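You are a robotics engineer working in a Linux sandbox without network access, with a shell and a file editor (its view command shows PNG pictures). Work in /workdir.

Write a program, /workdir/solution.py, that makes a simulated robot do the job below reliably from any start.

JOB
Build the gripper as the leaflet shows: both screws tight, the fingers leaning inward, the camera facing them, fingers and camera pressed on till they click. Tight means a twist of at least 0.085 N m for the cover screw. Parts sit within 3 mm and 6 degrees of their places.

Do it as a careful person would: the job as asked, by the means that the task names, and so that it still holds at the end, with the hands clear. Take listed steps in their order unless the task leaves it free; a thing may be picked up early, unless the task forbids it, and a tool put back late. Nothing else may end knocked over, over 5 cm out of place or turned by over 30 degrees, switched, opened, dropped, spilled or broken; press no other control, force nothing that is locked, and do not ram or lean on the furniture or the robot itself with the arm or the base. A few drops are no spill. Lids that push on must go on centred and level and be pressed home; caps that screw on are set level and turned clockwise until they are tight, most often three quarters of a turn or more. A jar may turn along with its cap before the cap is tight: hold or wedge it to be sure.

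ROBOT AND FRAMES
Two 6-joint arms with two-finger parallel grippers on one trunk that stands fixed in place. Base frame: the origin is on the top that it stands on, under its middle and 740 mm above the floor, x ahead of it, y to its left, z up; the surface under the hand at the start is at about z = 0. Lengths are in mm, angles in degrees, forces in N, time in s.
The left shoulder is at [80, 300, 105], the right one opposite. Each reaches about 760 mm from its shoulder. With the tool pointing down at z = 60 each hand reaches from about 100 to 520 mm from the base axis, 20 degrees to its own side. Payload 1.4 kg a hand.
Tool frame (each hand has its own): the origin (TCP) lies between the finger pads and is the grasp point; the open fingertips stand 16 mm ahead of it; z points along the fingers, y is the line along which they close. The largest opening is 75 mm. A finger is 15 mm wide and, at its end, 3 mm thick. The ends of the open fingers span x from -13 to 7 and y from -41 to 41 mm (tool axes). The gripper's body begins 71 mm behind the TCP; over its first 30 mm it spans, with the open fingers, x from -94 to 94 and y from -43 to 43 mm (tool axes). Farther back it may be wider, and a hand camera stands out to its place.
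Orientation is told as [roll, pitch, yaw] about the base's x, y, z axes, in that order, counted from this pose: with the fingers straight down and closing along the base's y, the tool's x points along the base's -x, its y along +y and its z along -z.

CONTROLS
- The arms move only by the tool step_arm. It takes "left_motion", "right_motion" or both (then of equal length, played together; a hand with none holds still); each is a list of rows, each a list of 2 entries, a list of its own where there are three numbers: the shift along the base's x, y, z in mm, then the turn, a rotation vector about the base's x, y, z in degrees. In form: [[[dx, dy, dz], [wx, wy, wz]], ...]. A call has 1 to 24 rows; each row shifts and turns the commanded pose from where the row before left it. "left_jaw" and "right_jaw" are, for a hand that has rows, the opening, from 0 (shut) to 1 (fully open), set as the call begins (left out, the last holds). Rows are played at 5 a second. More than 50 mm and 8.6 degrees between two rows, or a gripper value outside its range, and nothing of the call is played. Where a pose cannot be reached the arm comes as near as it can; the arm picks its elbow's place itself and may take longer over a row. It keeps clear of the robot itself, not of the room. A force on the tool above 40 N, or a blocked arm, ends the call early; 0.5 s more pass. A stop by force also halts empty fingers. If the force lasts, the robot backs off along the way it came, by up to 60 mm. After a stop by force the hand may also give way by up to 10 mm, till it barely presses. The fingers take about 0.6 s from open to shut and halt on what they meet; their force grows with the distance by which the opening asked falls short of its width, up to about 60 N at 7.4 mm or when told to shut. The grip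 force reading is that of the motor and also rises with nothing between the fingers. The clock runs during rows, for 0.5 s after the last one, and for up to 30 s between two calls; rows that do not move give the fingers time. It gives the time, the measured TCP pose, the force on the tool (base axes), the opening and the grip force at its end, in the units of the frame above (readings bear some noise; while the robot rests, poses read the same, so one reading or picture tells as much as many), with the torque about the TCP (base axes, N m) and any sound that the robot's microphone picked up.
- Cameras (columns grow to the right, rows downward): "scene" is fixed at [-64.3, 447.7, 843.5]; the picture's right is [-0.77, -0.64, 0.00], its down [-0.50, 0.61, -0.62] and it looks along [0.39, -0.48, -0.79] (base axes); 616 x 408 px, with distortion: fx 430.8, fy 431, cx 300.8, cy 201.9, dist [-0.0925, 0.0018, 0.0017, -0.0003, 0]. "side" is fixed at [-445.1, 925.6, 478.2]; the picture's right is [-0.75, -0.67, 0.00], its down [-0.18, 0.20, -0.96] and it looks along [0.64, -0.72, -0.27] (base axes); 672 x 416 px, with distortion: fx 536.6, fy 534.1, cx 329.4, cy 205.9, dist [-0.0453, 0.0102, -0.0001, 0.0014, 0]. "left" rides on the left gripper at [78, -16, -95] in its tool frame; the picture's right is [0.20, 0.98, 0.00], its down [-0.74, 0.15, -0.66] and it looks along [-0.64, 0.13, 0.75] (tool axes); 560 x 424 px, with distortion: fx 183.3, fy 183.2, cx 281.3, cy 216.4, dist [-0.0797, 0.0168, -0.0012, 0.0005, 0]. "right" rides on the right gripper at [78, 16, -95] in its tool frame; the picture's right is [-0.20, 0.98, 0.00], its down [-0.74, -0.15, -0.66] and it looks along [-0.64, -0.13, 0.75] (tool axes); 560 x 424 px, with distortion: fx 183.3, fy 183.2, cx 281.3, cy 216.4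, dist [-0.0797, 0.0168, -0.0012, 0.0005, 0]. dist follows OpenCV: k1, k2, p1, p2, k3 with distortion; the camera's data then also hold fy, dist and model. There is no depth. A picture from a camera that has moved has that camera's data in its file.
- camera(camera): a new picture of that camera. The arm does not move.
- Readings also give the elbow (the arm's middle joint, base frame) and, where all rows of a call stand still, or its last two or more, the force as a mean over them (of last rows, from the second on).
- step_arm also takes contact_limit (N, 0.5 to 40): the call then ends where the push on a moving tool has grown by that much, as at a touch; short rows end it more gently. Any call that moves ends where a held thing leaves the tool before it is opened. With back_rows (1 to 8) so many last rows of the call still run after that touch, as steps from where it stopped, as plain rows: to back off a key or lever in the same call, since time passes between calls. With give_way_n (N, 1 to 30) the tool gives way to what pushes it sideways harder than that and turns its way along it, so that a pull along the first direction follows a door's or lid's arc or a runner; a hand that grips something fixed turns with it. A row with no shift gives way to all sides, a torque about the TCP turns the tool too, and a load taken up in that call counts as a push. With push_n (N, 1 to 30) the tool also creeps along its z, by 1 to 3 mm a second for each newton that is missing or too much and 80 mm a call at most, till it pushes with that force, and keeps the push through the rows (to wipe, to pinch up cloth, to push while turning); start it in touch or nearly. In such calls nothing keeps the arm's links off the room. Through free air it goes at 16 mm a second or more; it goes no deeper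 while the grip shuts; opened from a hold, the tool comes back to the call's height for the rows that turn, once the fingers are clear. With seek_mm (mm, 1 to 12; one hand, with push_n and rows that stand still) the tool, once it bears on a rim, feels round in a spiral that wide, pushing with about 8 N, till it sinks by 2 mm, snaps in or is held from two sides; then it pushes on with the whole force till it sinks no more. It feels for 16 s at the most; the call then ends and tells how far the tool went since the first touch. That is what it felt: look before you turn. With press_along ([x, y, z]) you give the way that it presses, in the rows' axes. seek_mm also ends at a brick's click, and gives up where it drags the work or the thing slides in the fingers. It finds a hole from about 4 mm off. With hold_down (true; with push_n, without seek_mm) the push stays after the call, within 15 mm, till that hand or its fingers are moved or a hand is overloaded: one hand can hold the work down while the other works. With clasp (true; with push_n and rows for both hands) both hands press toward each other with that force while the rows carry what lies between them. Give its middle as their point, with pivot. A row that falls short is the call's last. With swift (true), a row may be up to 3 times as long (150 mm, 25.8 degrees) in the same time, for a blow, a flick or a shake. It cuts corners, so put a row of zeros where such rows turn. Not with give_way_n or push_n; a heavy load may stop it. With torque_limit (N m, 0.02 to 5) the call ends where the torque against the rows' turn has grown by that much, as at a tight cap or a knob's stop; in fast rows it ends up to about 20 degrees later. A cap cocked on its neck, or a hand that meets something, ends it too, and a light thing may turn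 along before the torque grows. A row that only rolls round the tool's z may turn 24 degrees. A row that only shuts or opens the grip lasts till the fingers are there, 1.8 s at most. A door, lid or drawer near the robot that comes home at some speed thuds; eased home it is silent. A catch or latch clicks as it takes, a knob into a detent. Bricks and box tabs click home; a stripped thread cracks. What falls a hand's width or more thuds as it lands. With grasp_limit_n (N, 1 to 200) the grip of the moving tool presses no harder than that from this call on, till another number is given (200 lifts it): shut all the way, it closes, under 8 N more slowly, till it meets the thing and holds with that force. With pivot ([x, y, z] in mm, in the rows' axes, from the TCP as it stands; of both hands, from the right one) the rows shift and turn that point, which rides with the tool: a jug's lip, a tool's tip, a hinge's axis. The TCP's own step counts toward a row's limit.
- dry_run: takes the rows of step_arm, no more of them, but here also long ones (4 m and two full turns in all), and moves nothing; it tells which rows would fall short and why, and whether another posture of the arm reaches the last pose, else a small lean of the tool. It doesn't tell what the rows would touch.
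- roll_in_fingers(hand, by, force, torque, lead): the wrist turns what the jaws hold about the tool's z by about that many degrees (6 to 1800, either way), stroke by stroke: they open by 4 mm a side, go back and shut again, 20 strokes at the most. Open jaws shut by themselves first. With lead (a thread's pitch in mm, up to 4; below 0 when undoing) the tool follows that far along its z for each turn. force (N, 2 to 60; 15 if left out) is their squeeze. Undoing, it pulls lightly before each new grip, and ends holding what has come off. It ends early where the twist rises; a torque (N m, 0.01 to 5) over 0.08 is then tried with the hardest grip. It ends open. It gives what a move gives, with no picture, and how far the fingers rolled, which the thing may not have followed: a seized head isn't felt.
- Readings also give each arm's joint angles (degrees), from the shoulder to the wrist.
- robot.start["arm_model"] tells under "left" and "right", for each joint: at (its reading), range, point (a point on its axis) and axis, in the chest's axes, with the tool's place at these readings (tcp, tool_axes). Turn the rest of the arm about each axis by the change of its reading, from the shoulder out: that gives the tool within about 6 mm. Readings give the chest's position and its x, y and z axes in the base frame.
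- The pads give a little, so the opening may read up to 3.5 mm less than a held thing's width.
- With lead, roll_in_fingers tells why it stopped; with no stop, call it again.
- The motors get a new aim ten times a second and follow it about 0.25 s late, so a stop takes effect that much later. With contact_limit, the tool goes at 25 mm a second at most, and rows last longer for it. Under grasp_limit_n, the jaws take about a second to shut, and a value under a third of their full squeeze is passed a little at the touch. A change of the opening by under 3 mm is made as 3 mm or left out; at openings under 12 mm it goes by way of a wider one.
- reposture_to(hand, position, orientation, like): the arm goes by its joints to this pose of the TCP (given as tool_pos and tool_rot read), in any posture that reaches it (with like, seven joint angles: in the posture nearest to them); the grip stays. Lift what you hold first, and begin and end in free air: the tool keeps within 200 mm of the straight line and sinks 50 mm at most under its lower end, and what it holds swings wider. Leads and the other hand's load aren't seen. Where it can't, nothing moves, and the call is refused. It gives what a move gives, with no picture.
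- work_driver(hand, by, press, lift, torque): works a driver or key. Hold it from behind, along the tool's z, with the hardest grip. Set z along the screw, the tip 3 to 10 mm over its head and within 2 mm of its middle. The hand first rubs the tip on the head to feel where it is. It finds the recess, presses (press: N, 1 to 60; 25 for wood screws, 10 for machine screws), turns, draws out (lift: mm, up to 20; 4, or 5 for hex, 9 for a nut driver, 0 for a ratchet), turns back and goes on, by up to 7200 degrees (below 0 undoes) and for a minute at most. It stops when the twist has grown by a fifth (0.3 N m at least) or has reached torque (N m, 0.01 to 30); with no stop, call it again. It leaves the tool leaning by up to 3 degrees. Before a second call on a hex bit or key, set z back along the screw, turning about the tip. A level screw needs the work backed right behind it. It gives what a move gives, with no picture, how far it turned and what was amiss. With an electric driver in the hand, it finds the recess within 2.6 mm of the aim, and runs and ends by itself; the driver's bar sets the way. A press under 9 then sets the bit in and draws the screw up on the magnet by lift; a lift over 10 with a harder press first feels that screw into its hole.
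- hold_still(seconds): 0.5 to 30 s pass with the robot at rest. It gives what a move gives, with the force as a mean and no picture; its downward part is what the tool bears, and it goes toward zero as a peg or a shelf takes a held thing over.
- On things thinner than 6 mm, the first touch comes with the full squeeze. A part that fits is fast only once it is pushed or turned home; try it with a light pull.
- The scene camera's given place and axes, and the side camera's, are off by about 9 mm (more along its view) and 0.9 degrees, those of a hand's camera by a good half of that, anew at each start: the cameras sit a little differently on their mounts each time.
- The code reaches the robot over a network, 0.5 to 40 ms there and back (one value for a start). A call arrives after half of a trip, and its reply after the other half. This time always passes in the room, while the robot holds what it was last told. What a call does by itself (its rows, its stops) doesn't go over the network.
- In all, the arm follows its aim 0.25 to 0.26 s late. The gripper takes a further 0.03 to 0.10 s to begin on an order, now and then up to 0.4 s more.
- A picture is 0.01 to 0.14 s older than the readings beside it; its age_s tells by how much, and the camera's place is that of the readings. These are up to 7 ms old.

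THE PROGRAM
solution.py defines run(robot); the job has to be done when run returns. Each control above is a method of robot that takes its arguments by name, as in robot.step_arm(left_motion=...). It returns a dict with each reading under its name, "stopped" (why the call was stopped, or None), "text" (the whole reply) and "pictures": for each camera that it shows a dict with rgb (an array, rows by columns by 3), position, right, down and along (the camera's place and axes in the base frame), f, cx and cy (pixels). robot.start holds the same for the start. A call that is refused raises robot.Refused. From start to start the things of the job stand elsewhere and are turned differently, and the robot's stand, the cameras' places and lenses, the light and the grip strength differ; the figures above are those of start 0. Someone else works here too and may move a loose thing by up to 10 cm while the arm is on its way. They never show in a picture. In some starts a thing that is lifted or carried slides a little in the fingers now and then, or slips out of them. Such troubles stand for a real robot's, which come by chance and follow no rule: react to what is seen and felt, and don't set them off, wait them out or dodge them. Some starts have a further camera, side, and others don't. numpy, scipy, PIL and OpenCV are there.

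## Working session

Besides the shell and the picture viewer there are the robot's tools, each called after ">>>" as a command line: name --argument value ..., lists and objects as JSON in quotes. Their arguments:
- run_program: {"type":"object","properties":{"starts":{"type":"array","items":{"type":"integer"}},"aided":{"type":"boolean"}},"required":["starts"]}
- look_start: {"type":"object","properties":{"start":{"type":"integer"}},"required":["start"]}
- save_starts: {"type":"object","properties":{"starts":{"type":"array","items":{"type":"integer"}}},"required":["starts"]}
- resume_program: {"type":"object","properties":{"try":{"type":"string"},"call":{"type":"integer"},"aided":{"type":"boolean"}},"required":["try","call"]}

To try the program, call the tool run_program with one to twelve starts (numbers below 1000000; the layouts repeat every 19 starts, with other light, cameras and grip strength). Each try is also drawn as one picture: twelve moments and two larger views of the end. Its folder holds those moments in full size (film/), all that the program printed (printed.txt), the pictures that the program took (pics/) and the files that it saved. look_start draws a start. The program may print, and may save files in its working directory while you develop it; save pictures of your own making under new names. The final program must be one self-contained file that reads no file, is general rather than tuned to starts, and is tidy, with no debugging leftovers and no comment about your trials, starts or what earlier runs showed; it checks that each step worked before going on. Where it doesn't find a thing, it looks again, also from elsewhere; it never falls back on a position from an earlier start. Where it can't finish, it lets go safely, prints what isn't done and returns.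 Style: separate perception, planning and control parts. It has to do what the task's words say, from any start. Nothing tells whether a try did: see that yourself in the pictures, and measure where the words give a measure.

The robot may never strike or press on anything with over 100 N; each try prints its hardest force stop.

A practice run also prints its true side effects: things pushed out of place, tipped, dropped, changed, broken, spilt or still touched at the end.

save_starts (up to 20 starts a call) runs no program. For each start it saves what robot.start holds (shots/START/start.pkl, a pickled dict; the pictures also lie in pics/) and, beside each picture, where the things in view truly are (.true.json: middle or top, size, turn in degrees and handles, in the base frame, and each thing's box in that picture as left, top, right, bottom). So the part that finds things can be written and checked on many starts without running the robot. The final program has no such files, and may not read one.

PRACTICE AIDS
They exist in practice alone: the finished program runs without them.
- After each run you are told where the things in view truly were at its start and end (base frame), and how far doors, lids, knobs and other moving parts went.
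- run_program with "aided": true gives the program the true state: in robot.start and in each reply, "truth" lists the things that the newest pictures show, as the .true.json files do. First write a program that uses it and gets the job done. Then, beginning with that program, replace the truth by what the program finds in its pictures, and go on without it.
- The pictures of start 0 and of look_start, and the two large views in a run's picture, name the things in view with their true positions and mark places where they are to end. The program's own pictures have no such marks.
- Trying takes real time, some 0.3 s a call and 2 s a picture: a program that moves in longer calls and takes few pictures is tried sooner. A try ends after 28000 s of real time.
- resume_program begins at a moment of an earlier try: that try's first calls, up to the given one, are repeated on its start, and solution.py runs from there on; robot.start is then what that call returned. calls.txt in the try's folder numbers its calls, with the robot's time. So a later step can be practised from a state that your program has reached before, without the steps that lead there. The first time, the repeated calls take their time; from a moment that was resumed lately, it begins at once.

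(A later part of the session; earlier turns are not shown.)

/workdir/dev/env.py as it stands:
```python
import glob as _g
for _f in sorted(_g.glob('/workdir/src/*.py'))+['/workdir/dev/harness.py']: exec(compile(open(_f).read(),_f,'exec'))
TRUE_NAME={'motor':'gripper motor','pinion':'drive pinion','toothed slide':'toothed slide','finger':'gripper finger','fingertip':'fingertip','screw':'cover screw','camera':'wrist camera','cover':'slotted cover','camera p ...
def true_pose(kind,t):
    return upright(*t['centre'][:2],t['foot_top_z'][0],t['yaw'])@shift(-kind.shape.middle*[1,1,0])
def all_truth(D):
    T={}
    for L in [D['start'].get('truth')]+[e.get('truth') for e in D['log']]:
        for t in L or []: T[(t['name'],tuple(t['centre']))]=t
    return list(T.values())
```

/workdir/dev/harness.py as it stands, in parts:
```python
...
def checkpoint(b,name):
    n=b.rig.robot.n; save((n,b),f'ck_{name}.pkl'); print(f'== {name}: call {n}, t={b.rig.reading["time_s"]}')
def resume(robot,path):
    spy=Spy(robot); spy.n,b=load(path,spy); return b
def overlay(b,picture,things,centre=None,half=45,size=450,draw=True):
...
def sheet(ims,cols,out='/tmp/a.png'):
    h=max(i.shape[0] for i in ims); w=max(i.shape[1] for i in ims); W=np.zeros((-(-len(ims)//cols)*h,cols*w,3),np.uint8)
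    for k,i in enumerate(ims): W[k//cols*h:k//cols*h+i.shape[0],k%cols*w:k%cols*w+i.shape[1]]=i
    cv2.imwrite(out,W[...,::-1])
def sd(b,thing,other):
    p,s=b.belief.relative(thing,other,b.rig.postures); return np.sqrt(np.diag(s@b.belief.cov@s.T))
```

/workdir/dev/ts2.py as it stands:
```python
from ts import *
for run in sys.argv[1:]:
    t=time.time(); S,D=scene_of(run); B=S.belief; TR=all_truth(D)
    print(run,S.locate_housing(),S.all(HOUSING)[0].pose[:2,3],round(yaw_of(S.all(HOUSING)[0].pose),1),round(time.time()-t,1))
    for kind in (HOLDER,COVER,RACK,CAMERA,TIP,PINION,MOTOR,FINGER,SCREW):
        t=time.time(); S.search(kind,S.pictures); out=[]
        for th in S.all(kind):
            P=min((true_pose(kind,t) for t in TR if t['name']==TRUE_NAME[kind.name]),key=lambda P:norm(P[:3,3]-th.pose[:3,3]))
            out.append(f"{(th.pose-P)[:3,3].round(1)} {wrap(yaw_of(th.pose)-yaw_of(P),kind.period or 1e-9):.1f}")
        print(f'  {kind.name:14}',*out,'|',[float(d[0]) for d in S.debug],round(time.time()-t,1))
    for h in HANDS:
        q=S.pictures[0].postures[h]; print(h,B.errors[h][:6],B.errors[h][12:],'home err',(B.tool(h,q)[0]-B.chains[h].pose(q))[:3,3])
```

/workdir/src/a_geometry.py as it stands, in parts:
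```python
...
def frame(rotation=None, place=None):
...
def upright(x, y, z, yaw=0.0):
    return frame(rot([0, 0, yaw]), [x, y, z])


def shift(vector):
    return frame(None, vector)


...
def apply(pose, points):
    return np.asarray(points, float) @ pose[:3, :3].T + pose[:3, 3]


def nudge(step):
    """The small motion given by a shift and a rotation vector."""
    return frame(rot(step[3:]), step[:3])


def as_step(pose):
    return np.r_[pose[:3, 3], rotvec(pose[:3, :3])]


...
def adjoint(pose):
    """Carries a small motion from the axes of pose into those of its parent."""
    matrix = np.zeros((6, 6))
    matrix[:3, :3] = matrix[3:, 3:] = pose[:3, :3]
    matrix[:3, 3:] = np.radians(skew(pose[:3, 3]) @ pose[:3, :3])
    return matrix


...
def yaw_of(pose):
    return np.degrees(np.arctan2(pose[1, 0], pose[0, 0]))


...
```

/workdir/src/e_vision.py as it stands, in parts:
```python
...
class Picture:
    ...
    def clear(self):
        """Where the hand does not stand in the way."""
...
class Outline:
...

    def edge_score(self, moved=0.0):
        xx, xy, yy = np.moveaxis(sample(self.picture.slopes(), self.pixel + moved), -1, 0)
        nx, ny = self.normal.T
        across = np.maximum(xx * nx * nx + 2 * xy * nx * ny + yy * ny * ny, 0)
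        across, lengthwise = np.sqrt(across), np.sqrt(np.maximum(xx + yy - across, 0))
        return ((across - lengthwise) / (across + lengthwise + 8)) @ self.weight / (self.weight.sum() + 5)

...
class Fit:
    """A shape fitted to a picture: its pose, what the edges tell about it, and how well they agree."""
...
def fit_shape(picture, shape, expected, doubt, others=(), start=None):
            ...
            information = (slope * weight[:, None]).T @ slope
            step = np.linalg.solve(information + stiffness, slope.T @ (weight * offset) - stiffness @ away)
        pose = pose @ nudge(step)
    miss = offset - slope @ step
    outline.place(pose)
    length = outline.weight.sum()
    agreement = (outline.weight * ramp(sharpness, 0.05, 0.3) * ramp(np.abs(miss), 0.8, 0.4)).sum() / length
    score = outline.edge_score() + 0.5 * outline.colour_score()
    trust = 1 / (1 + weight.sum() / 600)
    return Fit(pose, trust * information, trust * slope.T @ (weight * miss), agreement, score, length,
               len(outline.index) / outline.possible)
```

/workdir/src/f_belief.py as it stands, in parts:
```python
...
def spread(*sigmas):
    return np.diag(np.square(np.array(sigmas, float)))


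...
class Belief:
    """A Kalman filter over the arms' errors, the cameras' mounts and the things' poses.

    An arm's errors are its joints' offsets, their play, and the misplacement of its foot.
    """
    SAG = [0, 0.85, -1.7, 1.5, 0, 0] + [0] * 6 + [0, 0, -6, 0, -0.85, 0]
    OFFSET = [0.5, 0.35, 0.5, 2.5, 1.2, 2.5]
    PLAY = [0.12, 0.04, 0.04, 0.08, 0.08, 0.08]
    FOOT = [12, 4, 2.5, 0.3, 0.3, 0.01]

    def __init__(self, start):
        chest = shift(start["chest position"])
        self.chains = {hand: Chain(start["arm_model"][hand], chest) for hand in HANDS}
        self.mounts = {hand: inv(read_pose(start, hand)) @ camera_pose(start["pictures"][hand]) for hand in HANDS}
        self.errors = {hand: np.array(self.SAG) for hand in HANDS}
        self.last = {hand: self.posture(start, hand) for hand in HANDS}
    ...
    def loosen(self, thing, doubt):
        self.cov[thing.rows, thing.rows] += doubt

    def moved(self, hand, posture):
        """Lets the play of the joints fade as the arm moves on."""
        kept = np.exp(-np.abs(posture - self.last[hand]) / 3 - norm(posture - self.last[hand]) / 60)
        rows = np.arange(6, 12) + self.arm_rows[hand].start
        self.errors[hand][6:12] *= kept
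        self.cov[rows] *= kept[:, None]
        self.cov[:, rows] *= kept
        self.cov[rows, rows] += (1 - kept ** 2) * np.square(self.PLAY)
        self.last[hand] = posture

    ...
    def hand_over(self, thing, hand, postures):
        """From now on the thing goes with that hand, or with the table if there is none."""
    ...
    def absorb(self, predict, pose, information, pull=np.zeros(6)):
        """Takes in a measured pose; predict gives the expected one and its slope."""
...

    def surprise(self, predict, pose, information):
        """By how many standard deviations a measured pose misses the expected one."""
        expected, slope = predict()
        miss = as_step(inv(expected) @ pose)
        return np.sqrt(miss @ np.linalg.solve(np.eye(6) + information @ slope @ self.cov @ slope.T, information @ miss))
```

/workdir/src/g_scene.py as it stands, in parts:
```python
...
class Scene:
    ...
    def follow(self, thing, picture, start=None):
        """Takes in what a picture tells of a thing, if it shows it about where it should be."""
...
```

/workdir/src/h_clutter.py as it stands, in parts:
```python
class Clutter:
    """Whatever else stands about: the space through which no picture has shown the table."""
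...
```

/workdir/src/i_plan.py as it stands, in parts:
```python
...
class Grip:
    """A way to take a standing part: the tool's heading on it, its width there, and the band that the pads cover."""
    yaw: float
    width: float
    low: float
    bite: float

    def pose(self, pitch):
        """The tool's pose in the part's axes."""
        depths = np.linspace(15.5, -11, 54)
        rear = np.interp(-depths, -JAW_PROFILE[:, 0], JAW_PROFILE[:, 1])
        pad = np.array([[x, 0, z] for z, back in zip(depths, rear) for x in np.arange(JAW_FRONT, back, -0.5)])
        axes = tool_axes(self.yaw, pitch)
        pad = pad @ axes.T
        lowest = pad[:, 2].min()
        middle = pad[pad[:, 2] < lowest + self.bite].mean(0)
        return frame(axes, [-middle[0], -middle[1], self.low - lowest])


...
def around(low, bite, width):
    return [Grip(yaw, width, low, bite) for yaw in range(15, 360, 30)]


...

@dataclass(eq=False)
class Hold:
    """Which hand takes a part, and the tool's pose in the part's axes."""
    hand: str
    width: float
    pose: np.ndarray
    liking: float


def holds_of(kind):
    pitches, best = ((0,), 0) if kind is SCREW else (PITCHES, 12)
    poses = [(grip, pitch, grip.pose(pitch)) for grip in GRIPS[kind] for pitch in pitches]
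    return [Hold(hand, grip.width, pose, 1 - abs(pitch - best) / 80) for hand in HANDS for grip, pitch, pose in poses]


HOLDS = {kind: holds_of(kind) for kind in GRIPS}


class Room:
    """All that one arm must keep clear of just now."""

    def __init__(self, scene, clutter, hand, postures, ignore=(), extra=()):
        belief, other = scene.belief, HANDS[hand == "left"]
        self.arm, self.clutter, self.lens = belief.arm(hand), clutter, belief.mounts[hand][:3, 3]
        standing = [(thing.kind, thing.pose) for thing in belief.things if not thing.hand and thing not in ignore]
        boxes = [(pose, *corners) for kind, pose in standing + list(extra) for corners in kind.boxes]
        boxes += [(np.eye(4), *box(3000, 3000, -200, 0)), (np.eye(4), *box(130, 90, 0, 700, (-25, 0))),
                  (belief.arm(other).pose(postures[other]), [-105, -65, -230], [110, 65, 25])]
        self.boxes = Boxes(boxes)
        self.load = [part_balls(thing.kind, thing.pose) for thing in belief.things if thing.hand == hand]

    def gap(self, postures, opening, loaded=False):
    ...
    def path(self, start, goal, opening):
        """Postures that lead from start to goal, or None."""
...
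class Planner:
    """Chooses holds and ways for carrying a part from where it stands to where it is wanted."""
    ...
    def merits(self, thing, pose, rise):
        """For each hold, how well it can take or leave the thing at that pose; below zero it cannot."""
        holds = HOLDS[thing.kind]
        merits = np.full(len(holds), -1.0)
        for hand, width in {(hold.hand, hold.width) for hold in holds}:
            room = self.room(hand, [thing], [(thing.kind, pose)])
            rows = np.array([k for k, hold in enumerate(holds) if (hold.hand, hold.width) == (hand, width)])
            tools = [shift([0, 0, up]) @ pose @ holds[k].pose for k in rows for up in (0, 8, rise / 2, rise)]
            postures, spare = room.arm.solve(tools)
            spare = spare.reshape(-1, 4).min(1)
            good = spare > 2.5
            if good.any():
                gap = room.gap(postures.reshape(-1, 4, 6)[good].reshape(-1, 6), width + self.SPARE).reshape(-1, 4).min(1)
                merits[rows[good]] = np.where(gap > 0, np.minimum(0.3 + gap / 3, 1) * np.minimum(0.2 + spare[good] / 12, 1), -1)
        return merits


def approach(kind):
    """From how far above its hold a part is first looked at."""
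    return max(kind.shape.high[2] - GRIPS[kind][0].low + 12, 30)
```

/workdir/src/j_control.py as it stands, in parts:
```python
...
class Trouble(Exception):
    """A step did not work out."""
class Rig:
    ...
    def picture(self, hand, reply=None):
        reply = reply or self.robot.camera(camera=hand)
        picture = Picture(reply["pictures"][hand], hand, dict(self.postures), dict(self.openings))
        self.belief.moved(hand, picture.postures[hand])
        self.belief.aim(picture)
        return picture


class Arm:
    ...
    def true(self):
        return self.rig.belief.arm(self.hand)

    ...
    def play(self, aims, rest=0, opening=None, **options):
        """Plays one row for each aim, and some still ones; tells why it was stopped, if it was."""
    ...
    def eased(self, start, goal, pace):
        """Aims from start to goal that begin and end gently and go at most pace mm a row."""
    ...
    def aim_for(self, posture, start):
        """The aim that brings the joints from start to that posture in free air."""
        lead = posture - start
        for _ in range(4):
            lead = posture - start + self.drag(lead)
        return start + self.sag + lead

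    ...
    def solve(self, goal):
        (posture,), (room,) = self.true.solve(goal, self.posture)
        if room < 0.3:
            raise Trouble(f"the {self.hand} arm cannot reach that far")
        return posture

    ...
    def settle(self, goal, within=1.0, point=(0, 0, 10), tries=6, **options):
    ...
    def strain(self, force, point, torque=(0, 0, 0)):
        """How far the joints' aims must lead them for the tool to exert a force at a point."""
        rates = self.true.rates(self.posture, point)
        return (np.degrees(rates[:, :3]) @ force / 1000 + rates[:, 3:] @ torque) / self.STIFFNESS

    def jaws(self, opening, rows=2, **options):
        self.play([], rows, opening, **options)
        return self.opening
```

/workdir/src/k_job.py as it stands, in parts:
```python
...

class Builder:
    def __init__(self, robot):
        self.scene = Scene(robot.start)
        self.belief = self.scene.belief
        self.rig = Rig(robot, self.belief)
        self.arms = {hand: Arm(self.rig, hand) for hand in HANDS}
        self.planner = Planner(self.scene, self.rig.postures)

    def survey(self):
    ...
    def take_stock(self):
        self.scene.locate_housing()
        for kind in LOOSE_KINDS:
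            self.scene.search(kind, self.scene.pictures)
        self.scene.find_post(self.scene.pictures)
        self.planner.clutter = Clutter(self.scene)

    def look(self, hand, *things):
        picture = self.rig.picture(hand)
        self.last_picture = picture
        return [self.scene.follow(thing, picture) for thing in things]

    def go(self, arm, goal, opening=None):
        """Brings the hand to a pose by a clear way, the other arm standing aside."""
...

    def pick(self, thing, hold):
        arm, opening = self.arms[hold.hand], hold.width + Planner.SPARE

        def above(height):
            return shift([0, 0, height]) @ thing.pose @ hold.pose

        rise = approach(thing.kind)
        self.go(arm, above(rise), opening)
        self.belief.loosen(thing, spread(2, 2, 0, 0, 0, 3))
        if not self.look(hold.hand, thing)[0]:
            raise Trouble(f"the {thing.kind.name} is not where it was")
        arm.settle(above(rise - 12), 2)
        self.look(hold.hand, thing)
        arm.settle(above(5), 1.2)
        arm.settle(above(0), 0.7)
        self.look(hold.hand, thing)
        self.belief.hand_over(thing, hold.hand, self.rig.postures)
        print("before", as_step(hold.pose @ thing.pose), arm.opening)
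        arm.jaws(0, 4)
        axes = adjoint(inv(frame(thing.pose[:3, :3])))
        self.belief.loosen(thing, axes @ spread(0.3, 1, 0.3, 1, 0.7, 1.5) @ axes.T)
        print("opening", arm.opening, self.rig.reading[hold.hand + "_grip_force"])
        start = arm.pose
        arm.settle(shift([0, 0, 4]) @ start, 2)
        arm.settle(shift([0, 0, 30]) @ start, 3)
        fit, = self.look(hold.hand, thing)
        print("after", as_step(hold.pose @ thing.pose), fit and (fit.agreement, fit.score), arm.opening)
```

View /tmp/a.png

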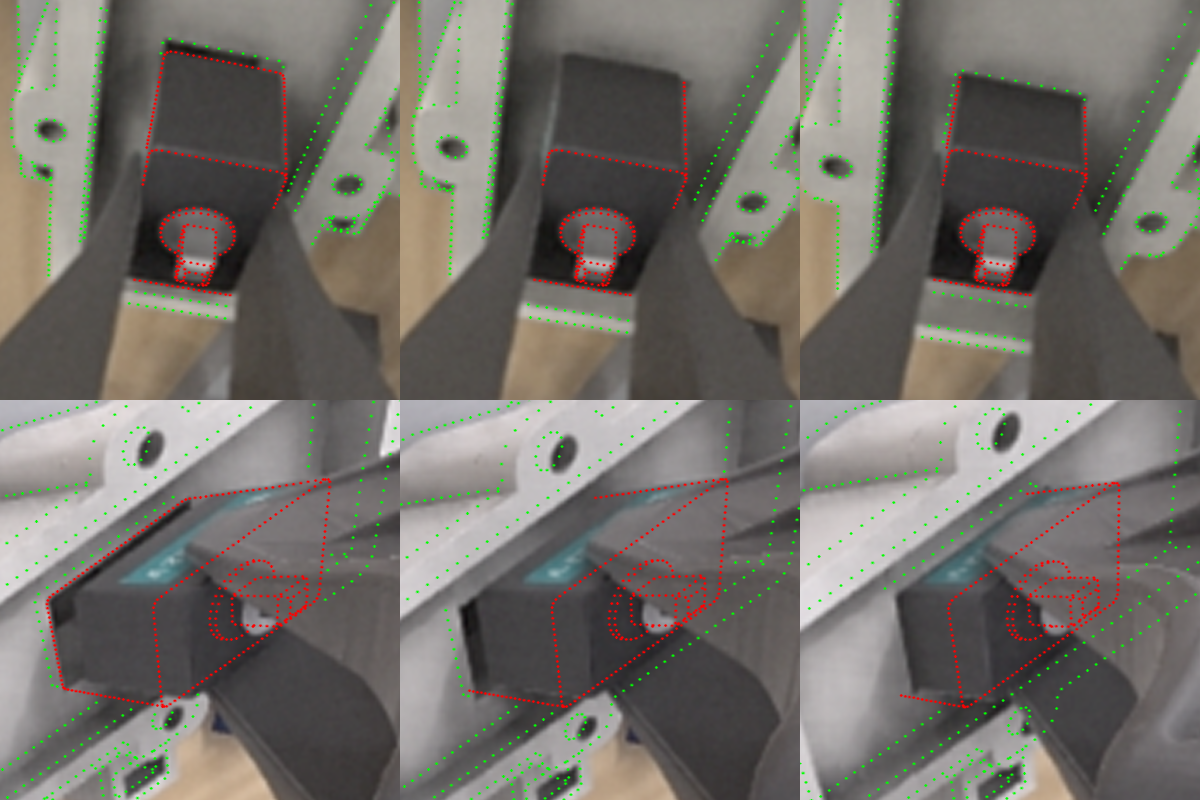

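```bash
cd /workdir; python - <<'E'
s=open('src/e_vision.py').read()
s=s.replace('''    def edge_score(self''','''    def bias(self):
        """The covariance of what blur and shading may feign: a small shape's distance and tilt above all."""
        middle = np.average(self.point, 0, self.weight)
        extent = np.average(((self.pixel - np.average(self.pixel, 0, self.weight)) ** 2).sum(1), 0, self.weight) + 10
        ray = middle - inv(self.pose)[:3, 3]
        along = np.outer(ray, ray)
        bias = np.zeros((6, 6))
        bias[:3, :3] = along * (20 / extent) ** 2 + np.eye(3) * (ray @ ray) * (0.15 / self.picture.focal[0]) ** 2
        bias[3:, 3:] = (np.eye(3) - along / (ray @ ray)) * (500 / extent) ** 2 + np.eye(3) * 50 / extent
        return adjoint(shift(middle)) @ bias @ adjoint(shift(middle)).T

    def edge_score(self''')
s=s.replace('''    trust = 1 / (1 + weight.sum() / 600)
    return Fit(pose, trust * information, trust * slope.T @ (weight * miss), agreement, score, length,
               len(outline.index) / outline.possible)''','''    trust = np.linalg.inv(np.eye(6) * (1 + weight.sum() / 600) + information @ outline.bias())
    return Fit(pose, trust @ information, trust @ slope.T @ (weight * miss), agreement, score, length,
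               len(outline.index) / outline.possible)''')
open('src/e_vision.py','w').write(s)
s=open('src/f_belief.py').read()
s=s.replace("kept = np.exp(-np.abs(posture - self.last[hand]) / 3 - norm(posture - self.last[hand]) / 60)","kept = np.exp(-norm(posture - self.last[hand]) / np.array(self.FADE))")
s=s.replace("PLAY = [0.12, 0.04, 0.04, 0.08, 0.08, 0.08]","PLAY = [0.1, 0.03, 0.03, 0.06, 0.06, 0.07]\n    FADE = [0.5, 15, 15, 15, 10, 5]")
s=s.replace('''    def surprise(self''','''    def assume(self, predict, pose, sigmas, about=(0, 0, 0)):
        """Takes in that a pose is known, to within sigmas for shifts of a point and turns about it."""
        into = adjoint(shift(np.negative(about)))
        self.absorb(predict, pose, into.T @ np.diag(1 / np.square(sigmas)) @ into)

    def in_hand(self, thing):
        slope = np.zeros((6, len(self.cov)))
        slope[:, thing.rows] = np.eye(6)
        return thing.pose, slope

    def surprise(self''')
open('src/f_belief.py','w').write(s)
E
cat dev/ts2.py | head -3; cd dev; python ts2.py 007_start0 & python ts2.py 007_start3 > /tmp/o2; wait; cat /tmp/o2
```

```text
from ts import *
for run in sys.argv[1:]:
    t=time.time(); S,D=scene_of(run); B=S.belief; TR=all_truth(D)
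hand 0.83 hand 0.83 007_start0 True [330.26  19.57] -90.0 9.7
  tool holder    [ 0.1 -0.5 -0. ] -0.5 | [0.43, 0.77, 0.15, 0.13, 0.08, 0.04] 1.8
  cover          [ 0.3 -0.  -0. ] 0.0 | [0.73, 0.06, 0.06, 0.05, 0.04, 0.06] 2.2
  toothed slide  [ 0.7 -0.5 -0. ] 0.6 [ 0.1 -0.6 -0. ] 0.4 | [0.45, 0.43, 0.06, 0.05, 0.07, 0.07, 0.1] 2.7
  camera         [-0.2 -0.2  0. ] 0.5 | [0.64, 0.18] 1.3
  fingertip      [ 0.4 -0.5 -0. ] 0.9 [ 0.3 -0.6  0. ] 1.4 | [0.64, 0.66, 0.07, 0.06, 0.07, 0.0, 0.04] 1.6
  pinion         [ 0.4 -0.4 -0. ] -0.4 | [0.29] 0.9
  motor          [0.1 0.8 0. ] 0.3 | [0.1, 0.59, 0.06, 0.05, 0.07, 0.05] 2.6
  finger         [ 0.6 -0.3 -0. ] 0.3 [ 0.7 -0.7 -0. ] 0.3 | [0.64, 0.59, 0.04, 0.04, 0.04, 0.05, 0.06] 2.5
  screw          [-0.2 -1.1  0. ] -0.0 | [0.41, 0.03, 0.02, 0.02, 0.01, 0.0, 0.04] 0.9
left [-0.1   0.7  -1.81  3.65  0.25  1.31] [ 9.7  -0.1  -7.55 -0.08 -0.7   0.  ] home err [-0.19  0.5   2.23]
right [-0.06  0.81 -1.64  1.23  0.55  1.19] [ 0.69 -0.02 -6.13 -0.03 -0.91 -0.  ] home err [-0.1  -0.7   1.62]
hand 0.91 hand 0.84 007_start3 True [379.61  70.11] -89.9 9.4
  tool holder    [ 1.  -0.2 -0. ] 0.0 | [0.74, 0.72, 0.1, 0.37, 0.07, 0.1] 1.9
  cover          [-0.3 -0.8 -0. ] -0.3 | [0.08, 0.73, 0.06, 0.08, 0.07, 0.09] 2.3
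  toothed slide  [-0.3 -0.   0. ] 0.3 [-1.4  0.1 -0. ] 0.5 | [0.48, 0.53, 0.08, 0.07, 0.04, 0.07, 0.07] 2.3
  camera         [0.8 0.3 0. ] 0.1 | [0.82, 0.07] 1.1
  fingertip      [ 0.3 -0.2  0. ] -0.0 [ 0.1 -0.7  0. ] 0.5 | [0.75, 0.67, 0.04, 0.04, 0.04, 0.06, 0.09] 2.2
  pinion         [-1.2  0.  -0. ] 0.4 | [0.29] 0.9
  motor          [-1.8 -0.7  0. ] 1.1 | [0.09, 0.11, 0.66, 0.06, 0.05, 0.04] 2.2
  finger         [ 0.7  0.  -0. ] -0.4 [ 0.1 -0.3 -0. ] -0.2 | [0.55, 0.62, 0.02, 0.13, 0.1, 0.04, 0.03] 2.4
  screw          [-0.7 -0.  -0. ] -0.0 [ 0.5 -0.8 -0. ] 0.0 | [0.48, 0.07, 0.5, 0.06, 0.07, 0.01, 0.01] 0.9
left [ 0.02  0.91 -1.58  3.8   0.19 -3.91] [10.66 -2.24 -7.45  0.02 -0.97 -0.  ] home err [-0.77  1.47  2.16]
right [-0.4   0.94 -1.63  0.9  -1.5  -1.97] [-0.04 -1.21 -5.3  -0.14 -0.93 -0.  ] home err [ 0.78 -0.24  1.51]
```

```bash
cd /workdir; python - <<'E'
s=open('src/j_control.py').read()
s=s.replace('''    def jaws(self''','''    def slide(self, poses, rest=1, **options):
        """Leads the tool through poses, one a row, without minding whether it can follow."""
        postures, room = self.true.solve(poses, self.posture)
        if room.min() < 0:
            raise Trouble(f"the {self.hand} arm cannot reach that far")
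        lead = self.aim_for(postures[-1], self.posture) - postures[-1]
        return self.play(list(postures + lead), rest, **options)

    def push(self, pose, force, point, rest=2, pace=6):
        """Holds the tool at a pose and presses downward at a point of it."""
        aim = self.solve(pose) + self.sag + self.strain(-force * EZ, apply(pose, point))
        return self.play(self.eased(self.aim, aim, pace), rest)

    def relax(self):
        """Ends all pushing where the tool stands."""
        self.play(self.eased(self.aim, self.posture + self.sag, 10), 1)

    def jaws(self''')
open('src/j_control.py','w').write(s)
s=open('src/i_plan.py').read()
s=s.replace('''    low: float
    bite: float
''','''    low: float
    bite: float
    flat: bool = True
''').replace("[Grip(yaw, width, low, bite) for yaw in range(15, 360, 30)]","[Grip(yaw, width, low, bite, False) for yaw in range(15, 360, 30)]")
s=s.replace('''    hand: str
    width: float
''','''    hand: str
    grip: Grip
''').replace("Hold(hand, grip.width, pose,","Hold(hand, grip, pose,").replace("hold.width","hold.grip.width")
s=s.replace('''

def approach(kind):''','''
    def choose(self, things, places, rise):
        """The best of the ways to take one of the things straight to one of the places."""
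        holds = HOLDS[things[0].kind]
        liking = np.array([hold.liking for hold in holds])
        taking = [self.merits(thing, thing.pose, approach(thing.kind)) for thing in things]
        leaving = [self.merits(things[0], place, rise) for place in places]
        merits = np.minimum(np.array(taking)[:, None], leaving) * liking
        which, where, how = np.unravel_index(merits.argmax(), merits.shape)
        return merits.max(), things[which], where, holds[how]


def approach(kind):''')
open('src/i_plan.py','w').write(s)
s=open('src/k_job.py').read()
s=s.replace('''class Builder:''','''@dataclass(eq=False)
class Seat:
    """Where a part belongs on the one under it. It meets that entry mm higher, and is let go drop mm higher."""
    name: str
    kind: Kind
    under: "Seat"
    pose: np.ndarray
    entry: float
    drop: float = 0.0
    push: float = 8.0
    thing: Thing = None


def leaflet(housing):
    """The seats, in the order of the leaflet."""
    base = Seat("housing", HOUSING, None, np.eye(4), 0, thing=housing)
    motor = Seat("motor", MOTOR, base, shift([0, 0, 25]), 27, drop=12.5)
    racks = [Seat(f"slide {k + 1}", RACK, base, upright(x, 0, TRAY, turn), 10.5) for k, (x, turn) in enumerate(((36, 0), (-36, 180)))]
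    screws = [Seat(f"screw {k + 1}", SCREW, base, shift([0, y, LID - 12]), 12) for k, y in enumerate((32, -32))]
    fingers = [Seat(f"finger {k + 1}", FINGER, rack, shift([0, 0, 15]), 13, push=30) for k, rack in enumerate(racks)]
    tips = [Seat(f"fingertip {k + 1}", TIP, finger, shift([-19, 0, 46.5]), 13.5, push=25) for k, finger in enumerate(fingers)]
    post = Seat("post", POST, base, shift([0, 53, 30]), 22)
    return [motor, Seat("pinion", PINION, motor, shift([0, 0, 28.2]), 9.8), *racks,
            Seat("cover", COVER, base, shift([0, 0, RIM]), 17.5), *screws, *fingers, *tips, post,
            Seat("camera", CAMERA, post, shift([0, 0, 70]), 15, push=30)]


SEARCH = [(0, 0), (0, 0)] + [(r * np.cos(a), r * np.sin(a)) for r, a in zip(0.9 * np.sqrt(np.arange(1, 11)), 2.4 * np.arange(10))]


class Builder:''')
s=s.replace('''        self.planner.clutter = Clutter(self.scene)
''','''        self.planner.clutter = Clutter(self.scene)
        self.seats = leaflet(self.scene.all(HOUSING)[0])
''')
s=s[:s.index("    def pick(")]+'''    def pick(self, thing, hold):
        arm, opening = self.arms[hold.hand], hold.grip.width + Planner.SPARE

        def above(height):
            return shift([0, 0, height]) @ thing.pose @ hold.pose

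        rise = approach(thing.kind)
        self.go(arm, above(rise), opening)
        self.belief.loosen(thing, spread(2, 2, 0, 0, 0, 3))
        if not self.look(hold.hand, thing)[0]:
            raise Trouble(f"the {thing.kind.name} is not where it was")
        arm.settle(above(12), 2)
        self.look(hold.hand, thing)
        arm.settle(above(3), 1.2)
        arm.settle(above(0), 0.8)
        self.look(hold.hand, thing)
        self.belief.hand_over(thing, hold.hand, self.rig.postures)
        log("before", as_step(hold.pose @ thing.pose), arm.opening)
        arm.jaws(0, 4)
        self.clamped(thing, hold)
        log("opening", arm.opening, self.rig.reading[hold.hand + "_grip_force"], as_step(hold.pose @ thing.pose))
        start = arm.pose
        arm.slide([shift([0, 0, height]) @ start for height in (2, 5, 10, 16, 23, 28, 30)])
        fit, = self.look(hold.hand, thing)
        log("after", as_step(hold.pose @ thing.pose), fit and (fit.agreement, fit.score), arm.opening)

    def clamped(self, thing, hold):
        """The jaws have centred the part and squared it to their pads."""
        pinch = np.array([0, 0, hold.grip.low + hold.grip.bite / 2])
        axes = frame(thing.pose[:3, :3].T @ inv(hold.pose)[:3, :3] @ rot([0, 0, hold.grip.yaw]), pinch)
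        away = as_step(inv(thing.pose @ axes) @ inv(hold.pose) @ frame(rot([0, 0, hold.grip.yaw]), pinch))
        squared = np.array([0, 1, 0, 1, 0, hold.grip.flat])
        pose = thing.pose @ axes @ nudge(away * squared) @ inv(axes)
        self.belief.loosen(thing, adjoint(axes) @ spread(0.25, 30, 0.25, 30, 0.5, 30 if hold.grip.flat else 1.5) @ adjoint(axes).T)
        into = adjoint(inv(axes))
        self.belief.absorb(partial(self.belief.in_hand, thing), pose, into.T @ np.diag(squared * 25.0) @ into)

    def place_of(self, seat, turn=0):
        return seat.under.thing.pose @ seat.pose @ upright(0, 0, 0, turn)

    def insert(self, arm, thing, seat, turn):
        hand, marks = arm.hand, list(dict.fromkeys([self.scene.all(HOUSING)[0], seat.under.thing, thing]))

        def goal(height, aside=(0, 0)):
            return self.place_of(seat, turn) @ shift([*aside, height]) @ inv(thing.pose)

        def offset():
            return as_step(inv(self.place_of(seat, turn)) @ arm.pose @ thing.pose)

        self.go(arm, goal(seat.entry + 12))
        log("seen", [f and round(f.agreement, 2) for f in self.look(hand, *marks)], offset())
        for aside in SEARCH:
            arm.settle(goal(seat.entry + 3, aside), 0.7, thing.pose[:3, 3])
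            fits = self.look(hand, *marks)
            log("seen", [f and round(f.agreement, 2) for f in fits], offset(), sd(self, thing, seat.under.thing))
            snap(self, marks[::-1])
            arm.slide([goal(seat.entry + height, aside) for height in np.linspace(2, -7, 9)], 2)
            log("tried", aside, offset(), arm.force)
            if offset()[2] < seat.entry - 3:
                break
        else:
            raise Trouble(f"the {seat.name} does not go in")
        aside = offset()[:2]
        arm.slide([goal(height, aside) for height in np.linspace(offset()[2] - 3, seat.drop - (not seat.drop), 6)], 2)
        log("down", offset(), arm.force, arm.sounds)
        if not seat.drop:
            for force in np.linspace(0, seat.push, int(seat.push / 5) + 2)[1:]:
                arm.push(goal(offset()[2], aside), force, thing.pose[:3, 3])
                log("push", force, offset(), arm.force, arm.sounds)
            arm.relax()
        log("relaxed", offset(), arm.force)

    def release(self, arm, thing, seat, turn):
        self.belief.hand_over(thing, None, self.rig.postures)
        arm.jaws(arm.opening + Planner.SPARE, 3)
        start = arm.pose
        arm.slide([shift([0, 0, height]) @ start for height in np.linspace(3, approach(thing.kind), 7)], 2)
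        thing.pose = thing.pose @ shift([0, 0, -seat.drop])
        self.belief.loosen(thing, spread(2, 2, 2, 2, 2, 2))
        self.belief.assume(partial(self.belief.relative, thing, seat.under.thing, self.rig.postures),
                           seat.pose @ upright(0, 0, 0, turn), [0.3, 0.3, 1.5, 0.5, 0.5, 1])
        fits = self.look(arm.hand, self.scene.all(HOUSING)[0], thing)
        log("left", [f and round(f.agreement, 2) for f in fits], as_step(inv(self.place_of(seat, turn)) @ thing.pose), arm.sounds)
        snap(self, [thing, seat.under.thing])
        seat.thing, thing.fitted = thing, True

    def fit(self, seat):
        things = [thing for thing in self.scene.all(seat.kind) if not thing.fitted]
        turns = np.arange(0, 360, seat.kind.period or 30)
        merit, thing, where, hold = self.planner.choose(
            things, [self.place_of(seat, turn) @ shift([0, 0, seat.drop]) for turn in turns], seat.entry - seat.drop + 12)
        log(seat.name, merit, hold.hand, hold.grip, hold.liking, turns[where])
        if merit < 0:
            raise Trouble("no hold")
        arm = self.arms[hold.hand]
        arm.sounds.clear()
        self.pick(thing, hold)
        self.insert(arm, thing, seat, turns[where])
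        self.release(arm, thing, seat, turns[where])
'''
open('src/k_job.py','w').write(s)
E
cat >> dev/harness.py <<'E'
def _f(x):
    if isinstance(x,(float,np.floating)): return f'{x:.2f}'
    if isinstance(x,np.ndarray): return '['+' '.join(_f(v) for v in x)+']'
    if isinstance(x,(list,tuple)): return '('+','.join(_f(v) for v in x)+')'
    return str(x)
def log(*a): print(*map(_f,a),flush=True)
SNAPS=[]
def snap(b,things,half=None):
    SNAPS.append(overlay(b,b.last_picture,things,half=half or things[0].kind.shape.radius+15,size=330))
    k=(len(SNAPS)-1)//12; sheet(SNAPS[12*k:],4,f'ov{k}.png')
def truly(b,kind):
    H=upright(*b.scene.all(HOUSING)[0].pose[:2,3],0,yaw_of(b.scene.all(HOUSING)[0].pose))
    log('truth',[(as_step(inv(H)@true_pose(kind,t))[[0,1,2,5]],{k:v for k,v in t.items() if k not in('name','centre','yaw','size','foot_top_z','box')}) for t in b.rig.robot.truth or [] if t['name']==TRUE_NAME[kind.name]])
E
cat > solution.py <<'E'
import sys; sys.path.insert(0,'/workdir/dev')
from env import *
def run(robot):
    b=resume(robot,'/workdir/runs/010_start0/ck_survey.pkl')
    for a in b.arms.values(): a.sag=np.zeros(6); a.sag_doubt=.1
    b.take_stock()
    for seat in b.seats[:5]:
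        b.fit(seat); truly(b,seat.kind); checkpoint(b,seat.name.replace(' ',''))
E
```

```text
(no output)
```

>>> resume_program --try "010_start0" --call 48 --aided true

```text
start 0: the program ran to its end; ended at 274 s after 125 calls; force stops 0; side effects: none; picture: runs/015_start0/film.png
truly, at the start (base frame, mm): gripper motor middle [380.0, 358.0, 19.0], turned -7.0 degrees; drive pinion middle [140.0, 89.0, 5.0], turned -9.0 degrees; toothed slide middle [242.0, 30.0, 14.0], turned -165.0 degrees; toothed slide middle [410.0, 124.0, 14.0], turned -12.0 degrees; slotted cover middle [281.0, 237.0, 8.0], turned 162.0 degrees; fingertip middle [450.0, 7.0, 12.0], turned -83.0 degrees; fingertip middle [496.0, -232.0, 12.0], turned 116.0 degrees; camera post middle [389.0, -215.0, 47.0], turned -98.0 degrees; cover screw middle [368.0, -25.0, 17.0], turned -172.0 degrees; cover screw middle [327.0, -348.0, 9.0], turned 89.0 degrees; gripper finger middle [407.0, 221.0, 30.0], turned 158.0 degrees; gripper finger middle [252.0, -217.0, 30.0], turned 128.0 degrees; wrist camera middle [122.0, -187.0, 17.0], turned -36.0 degrees; t-handle hex key middle [382.0, -260.0, 57.0], turned -98.0 degrees; tool holder middle [391.0, -200.0, 13.0], turned -98.0 degrees; parts bin middle [605.0, 370.0, 63.0], turned -90.0 degrees
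truly, at the end (base frame, mm): gripper motor middle [330.0, 20.0, 43.0], turned -90.0 degrees; drive pinion middle [330.0, 20.0, 57.0], turned 90.0 degrees; toothed slide middle [323.0, 7.0, 66.0], turned -90.0 degrees; toothed slide middle [338.0, 32.0, 66.0], turned 90.0 degrees; slotted cover middle [331.0, 18.0, 75.0], turned -90.0 degrees; fingertip middle [450.0, 7.0, 12.0], turned -83.0 degrees; fingertip middle [496.0, -232.0, 12.0], turned 116.0 degrees; camera post middle [389.0, -215.0, 47.0], turned -98.0 degrees; cover screw middle [327.0, -348.0, 9.0], turned 89.0 degrees; gripper finger middle [407.0, 221.0, 30.0], turned 158.0 degrees; gripper finger middle [252.0, -217.0, 30.0], turned 128.0 degrees; wrist camera middle [122.0, -187.0, 17.0], turned -36.0 degrees; t-handle hex key middle [382.0, -260.0, 57.0], turned -98.0 degrees; tool holder middle [391.0, -200.0, 13.0], turned -98.0 degrees; leaflet middle [619.0, 20.0, 133.0], turned -90.0 degrees; filament spool middle [615.0, -450.0, 31.0], turned -71.0 degrees
=13, bite=13, flat=True) 0.97 0
before [-0.34 0.50 0.52 0.10 0.08 -0.03] 20.90
opening 11.00 60.20 [-0.34 0.03 0.52 0.10 0.08 -0.03]
after [-0.23 0.12 0.51 0.14 -0.19 -0.11] (0.97,0.72) 11.00
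seen (0.92,0.92) [1.49 -1.33 20.86 -0.19 -0.01 -0.36]
seen (0.91,0.83) [-0.83 1.15 13.13 -0.15 0.11 0.15] [0.32 0.17 0.37 0.19 0.31 0.16]
tried (0,0) [0.08 -0.16 3.82 -0.15 0.12 0.15] [0.86 -0.90 0.27]
down [0.59 0.28 0.58 0.04 -0.09 -0.01] [1.57 -1.43 2.34] ()
push 4.00 [0.74 0.00 -0.11 0.05 0.02 -0.01] [1.25 -0.67 3.56] ()
push 8.00 [0.60 -0.14 -1.01 -0.05 -0.08 0.07] [-0.06 0.91 7.27] ()
relaxed [0.64 0.15 0.28 0.15 0.02 0.11] [-0.50 0.50 -0.50]
left (0.92,0.78) [0.01 0.29 0.15 -0.31 -0.17 -0.01] ()
truth (([35.65 0.71 52.00 0.07],{'tilt': 0}),([-107.25 103.91 0.00 78.07],{'tilt': 0}))
== slide1: call 123, t=207.7
slide 2 0.97 left Grip(yaw=-90, width=10, low=13, bite=13, flat=True) 0.97 0
before [0.67 0.40 -0.77 -0.08 0.08 0.08] 19.80
opening 8.70 60.10 [-0.03 0.40 -0.77 -0.08 0.08 0.08]
after [-0.02 0.65 -0.89 0.02 0.06 0.04] (0.73,0.66) 8.70
seen (0.93,0.78) [1.13 -0.04 20.79 -0.09 -0.10 0.29]
seen (0.93,0.80) [0.28 0.30 13.46 0.13 0.10 -0.08] [0.16 0.41 0.39 0.37 0.17 0.19]
tried (0,0) [-0.47 -0.25 4.02 -0.07 0.20 -0.01] [0.10 0.22 0.39]
down [-0.62 -1.15 -0.77 0.03 0.10 0.01] [0.05 0.04 1.57] ()
push 4.00 [-0.88 -0.82 -1.19 -0.07 0.20 -0.11] [-0.14 -0.14 3.44] ()
push 8.00 [-0.46 -0.83 -1.47 -0.07 0.01 -0.07] [-0.80 0.64 6.53] ()
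relaxed [-0.68 -0.91 -0.48 -0.07 0.21 -0.11] [0.00 0.10 0.10]
left (0.94,0.72) [-0.31 -0.07 0.60 -0.22 -0.11 -0.15] ()
truth (([35.66 0.66 52.00 0.08],{'tilt': 0}),([-36.34 0.12 52.00 -179.92],{'tilt': 0}))
== slide2: call 148, t=239.4
cover 0.97 left Grip(yaw=75, width=21.9, low=6, bite=9, flat=False) 0.97 0
before [0.40 0.13 0.16 0.04 -0.15 -0.12] 30.80
opening 20.50 60.20 [0.08 0.21 0.16 0.04 -0.15 -0.12]
after [0.01 0.23 0.37 0.22 -0.14 -0.12] (0.88,0.75) 20.50
seen (0.95,0.91) [-3.12 0.56 26.70 -0.20 0.41 -0.17]
seen (0.94,0.89) [-0.24 -0.46 21.07 0.11 0.07 -0.02] [0.16 0.27 0.32 0.15 0.12 0.13]
tried (0,0) [1.09 0.35 13.64 0.13 -0.25 0.03] [-0.02 -0.11 -0.23]
down [2.20 0.80 4.03 0.13 -0.24 -0.07] [1.24 -1.06 3.24] ()
push 4.00 [1.73 0.89 3.86 -0.13 -0.07 0.05] [-1.79 1.71 0.92] ()
push 8.00 [1.19 0.77 2.88 -0.20 0.05 0.07] [0.41 -0.62 6.52] ()
relaxed [1.93 1.37 4.46 -0.14 -0.07 0.05] [-1.10 0.70 -1.60]
left (0.96,0.84) [1.15 0.32 4.72 0.10 -0.22 0.09] ()
truth (([1.67 0.91 67.00 0.08],{'tilt': 0}))
== cover: call 173, t=274.0
```

```bash
cd /workdir; ls; wc -l src/*.py dev/*.py; cat dev/env.py; cat solution.py
```

```text
dev
pics
runs
shots
show_true.py
solution.py
src
start0
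   104 src/a_geometry.py
   127 src/b_shape.py
   156 src/c_parts.py
   155 src/d_arm.py
   243 src/e_vision.py
   187 src/f_belief.py
   237 src/g_scene.py
    53 src/h_clutter.py
   171 src/i_plan.py
   181 src/j_control.py
   189 src/k_job.py
    51 dev/batch.py
     8 dev/batch2.py
    15 dev/col.py
    32 dev/collect.py
    26 dev/cov.py
    10 dev/env.py
    49 dev/exp.py
    49 dev/exp_old.py
    28 dev/f1.py
    16 dev/f2.py
    69 dev/fing.py
   114 dev/fitlib.py
    69 dev/harness.py
     9 dev/leaf.py
   148 dev/lib0.py
     9 dev/m2.py
     6 dev/m3.py
    72 dev/models.py
    31 dev/mont.py
     8 dev/t1.py
    34 dev/t2.py
    23 dev/t3.py
    31 dev/t4.py
    24 dev/t5.py
    14 dev/t6.py
    10 dev/tc.py
    11 dev/tcl.py
    24 dev/ts.py
    12 dev/ts2.py
  2805 total
import glob as _g
for _f in sorted(_g.glob('/workdir/src/*.py'))+['/workdir/dev/harness.py']: exec(compile(open(_f).read(),_f,'exec'))
TRUE_NAME={'motor':'gripper motor','pinion':'drive pinion','toothed slide':'toothed slide','finger':'gripper finger','fingertip':'fingertip','screw':'cover screw','camera':'wrist camera','cover':'slotted cover','camera post':'camera post','tool holder':'tool holder','key':'t-handle hex key'}
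def true_pose(kind,t):
    return upright(*t['centre'][:2],t['foot_top_z'][0],t['yaw'])@shift(-kind.shape.middle*[1,1,0])
def all_truth(D):
    T={}
    for L in [D['start'].get('truth')]+[e.get('truth') for e in D['log']]:
        for t in L or []: T[(t['name'],tuple(t['centre']))]=t
    return list(T.values())
import sys; sys.path.insert(0,'/workdir/dev')
from env import *
def run(robot):
    b=resume(robot,'/workdir/runs/010_start0/ck_survey.pkl')
    for a in b.arms.values(): a.sag=np.zeros(6); a.sag_doubt=.1
    b.take_stock()
    for seat in b.seats[:5]:
        b.fit(seat); truly(b,seat.kind); checkpoint(b,seat.name.replace(' ',''))
```

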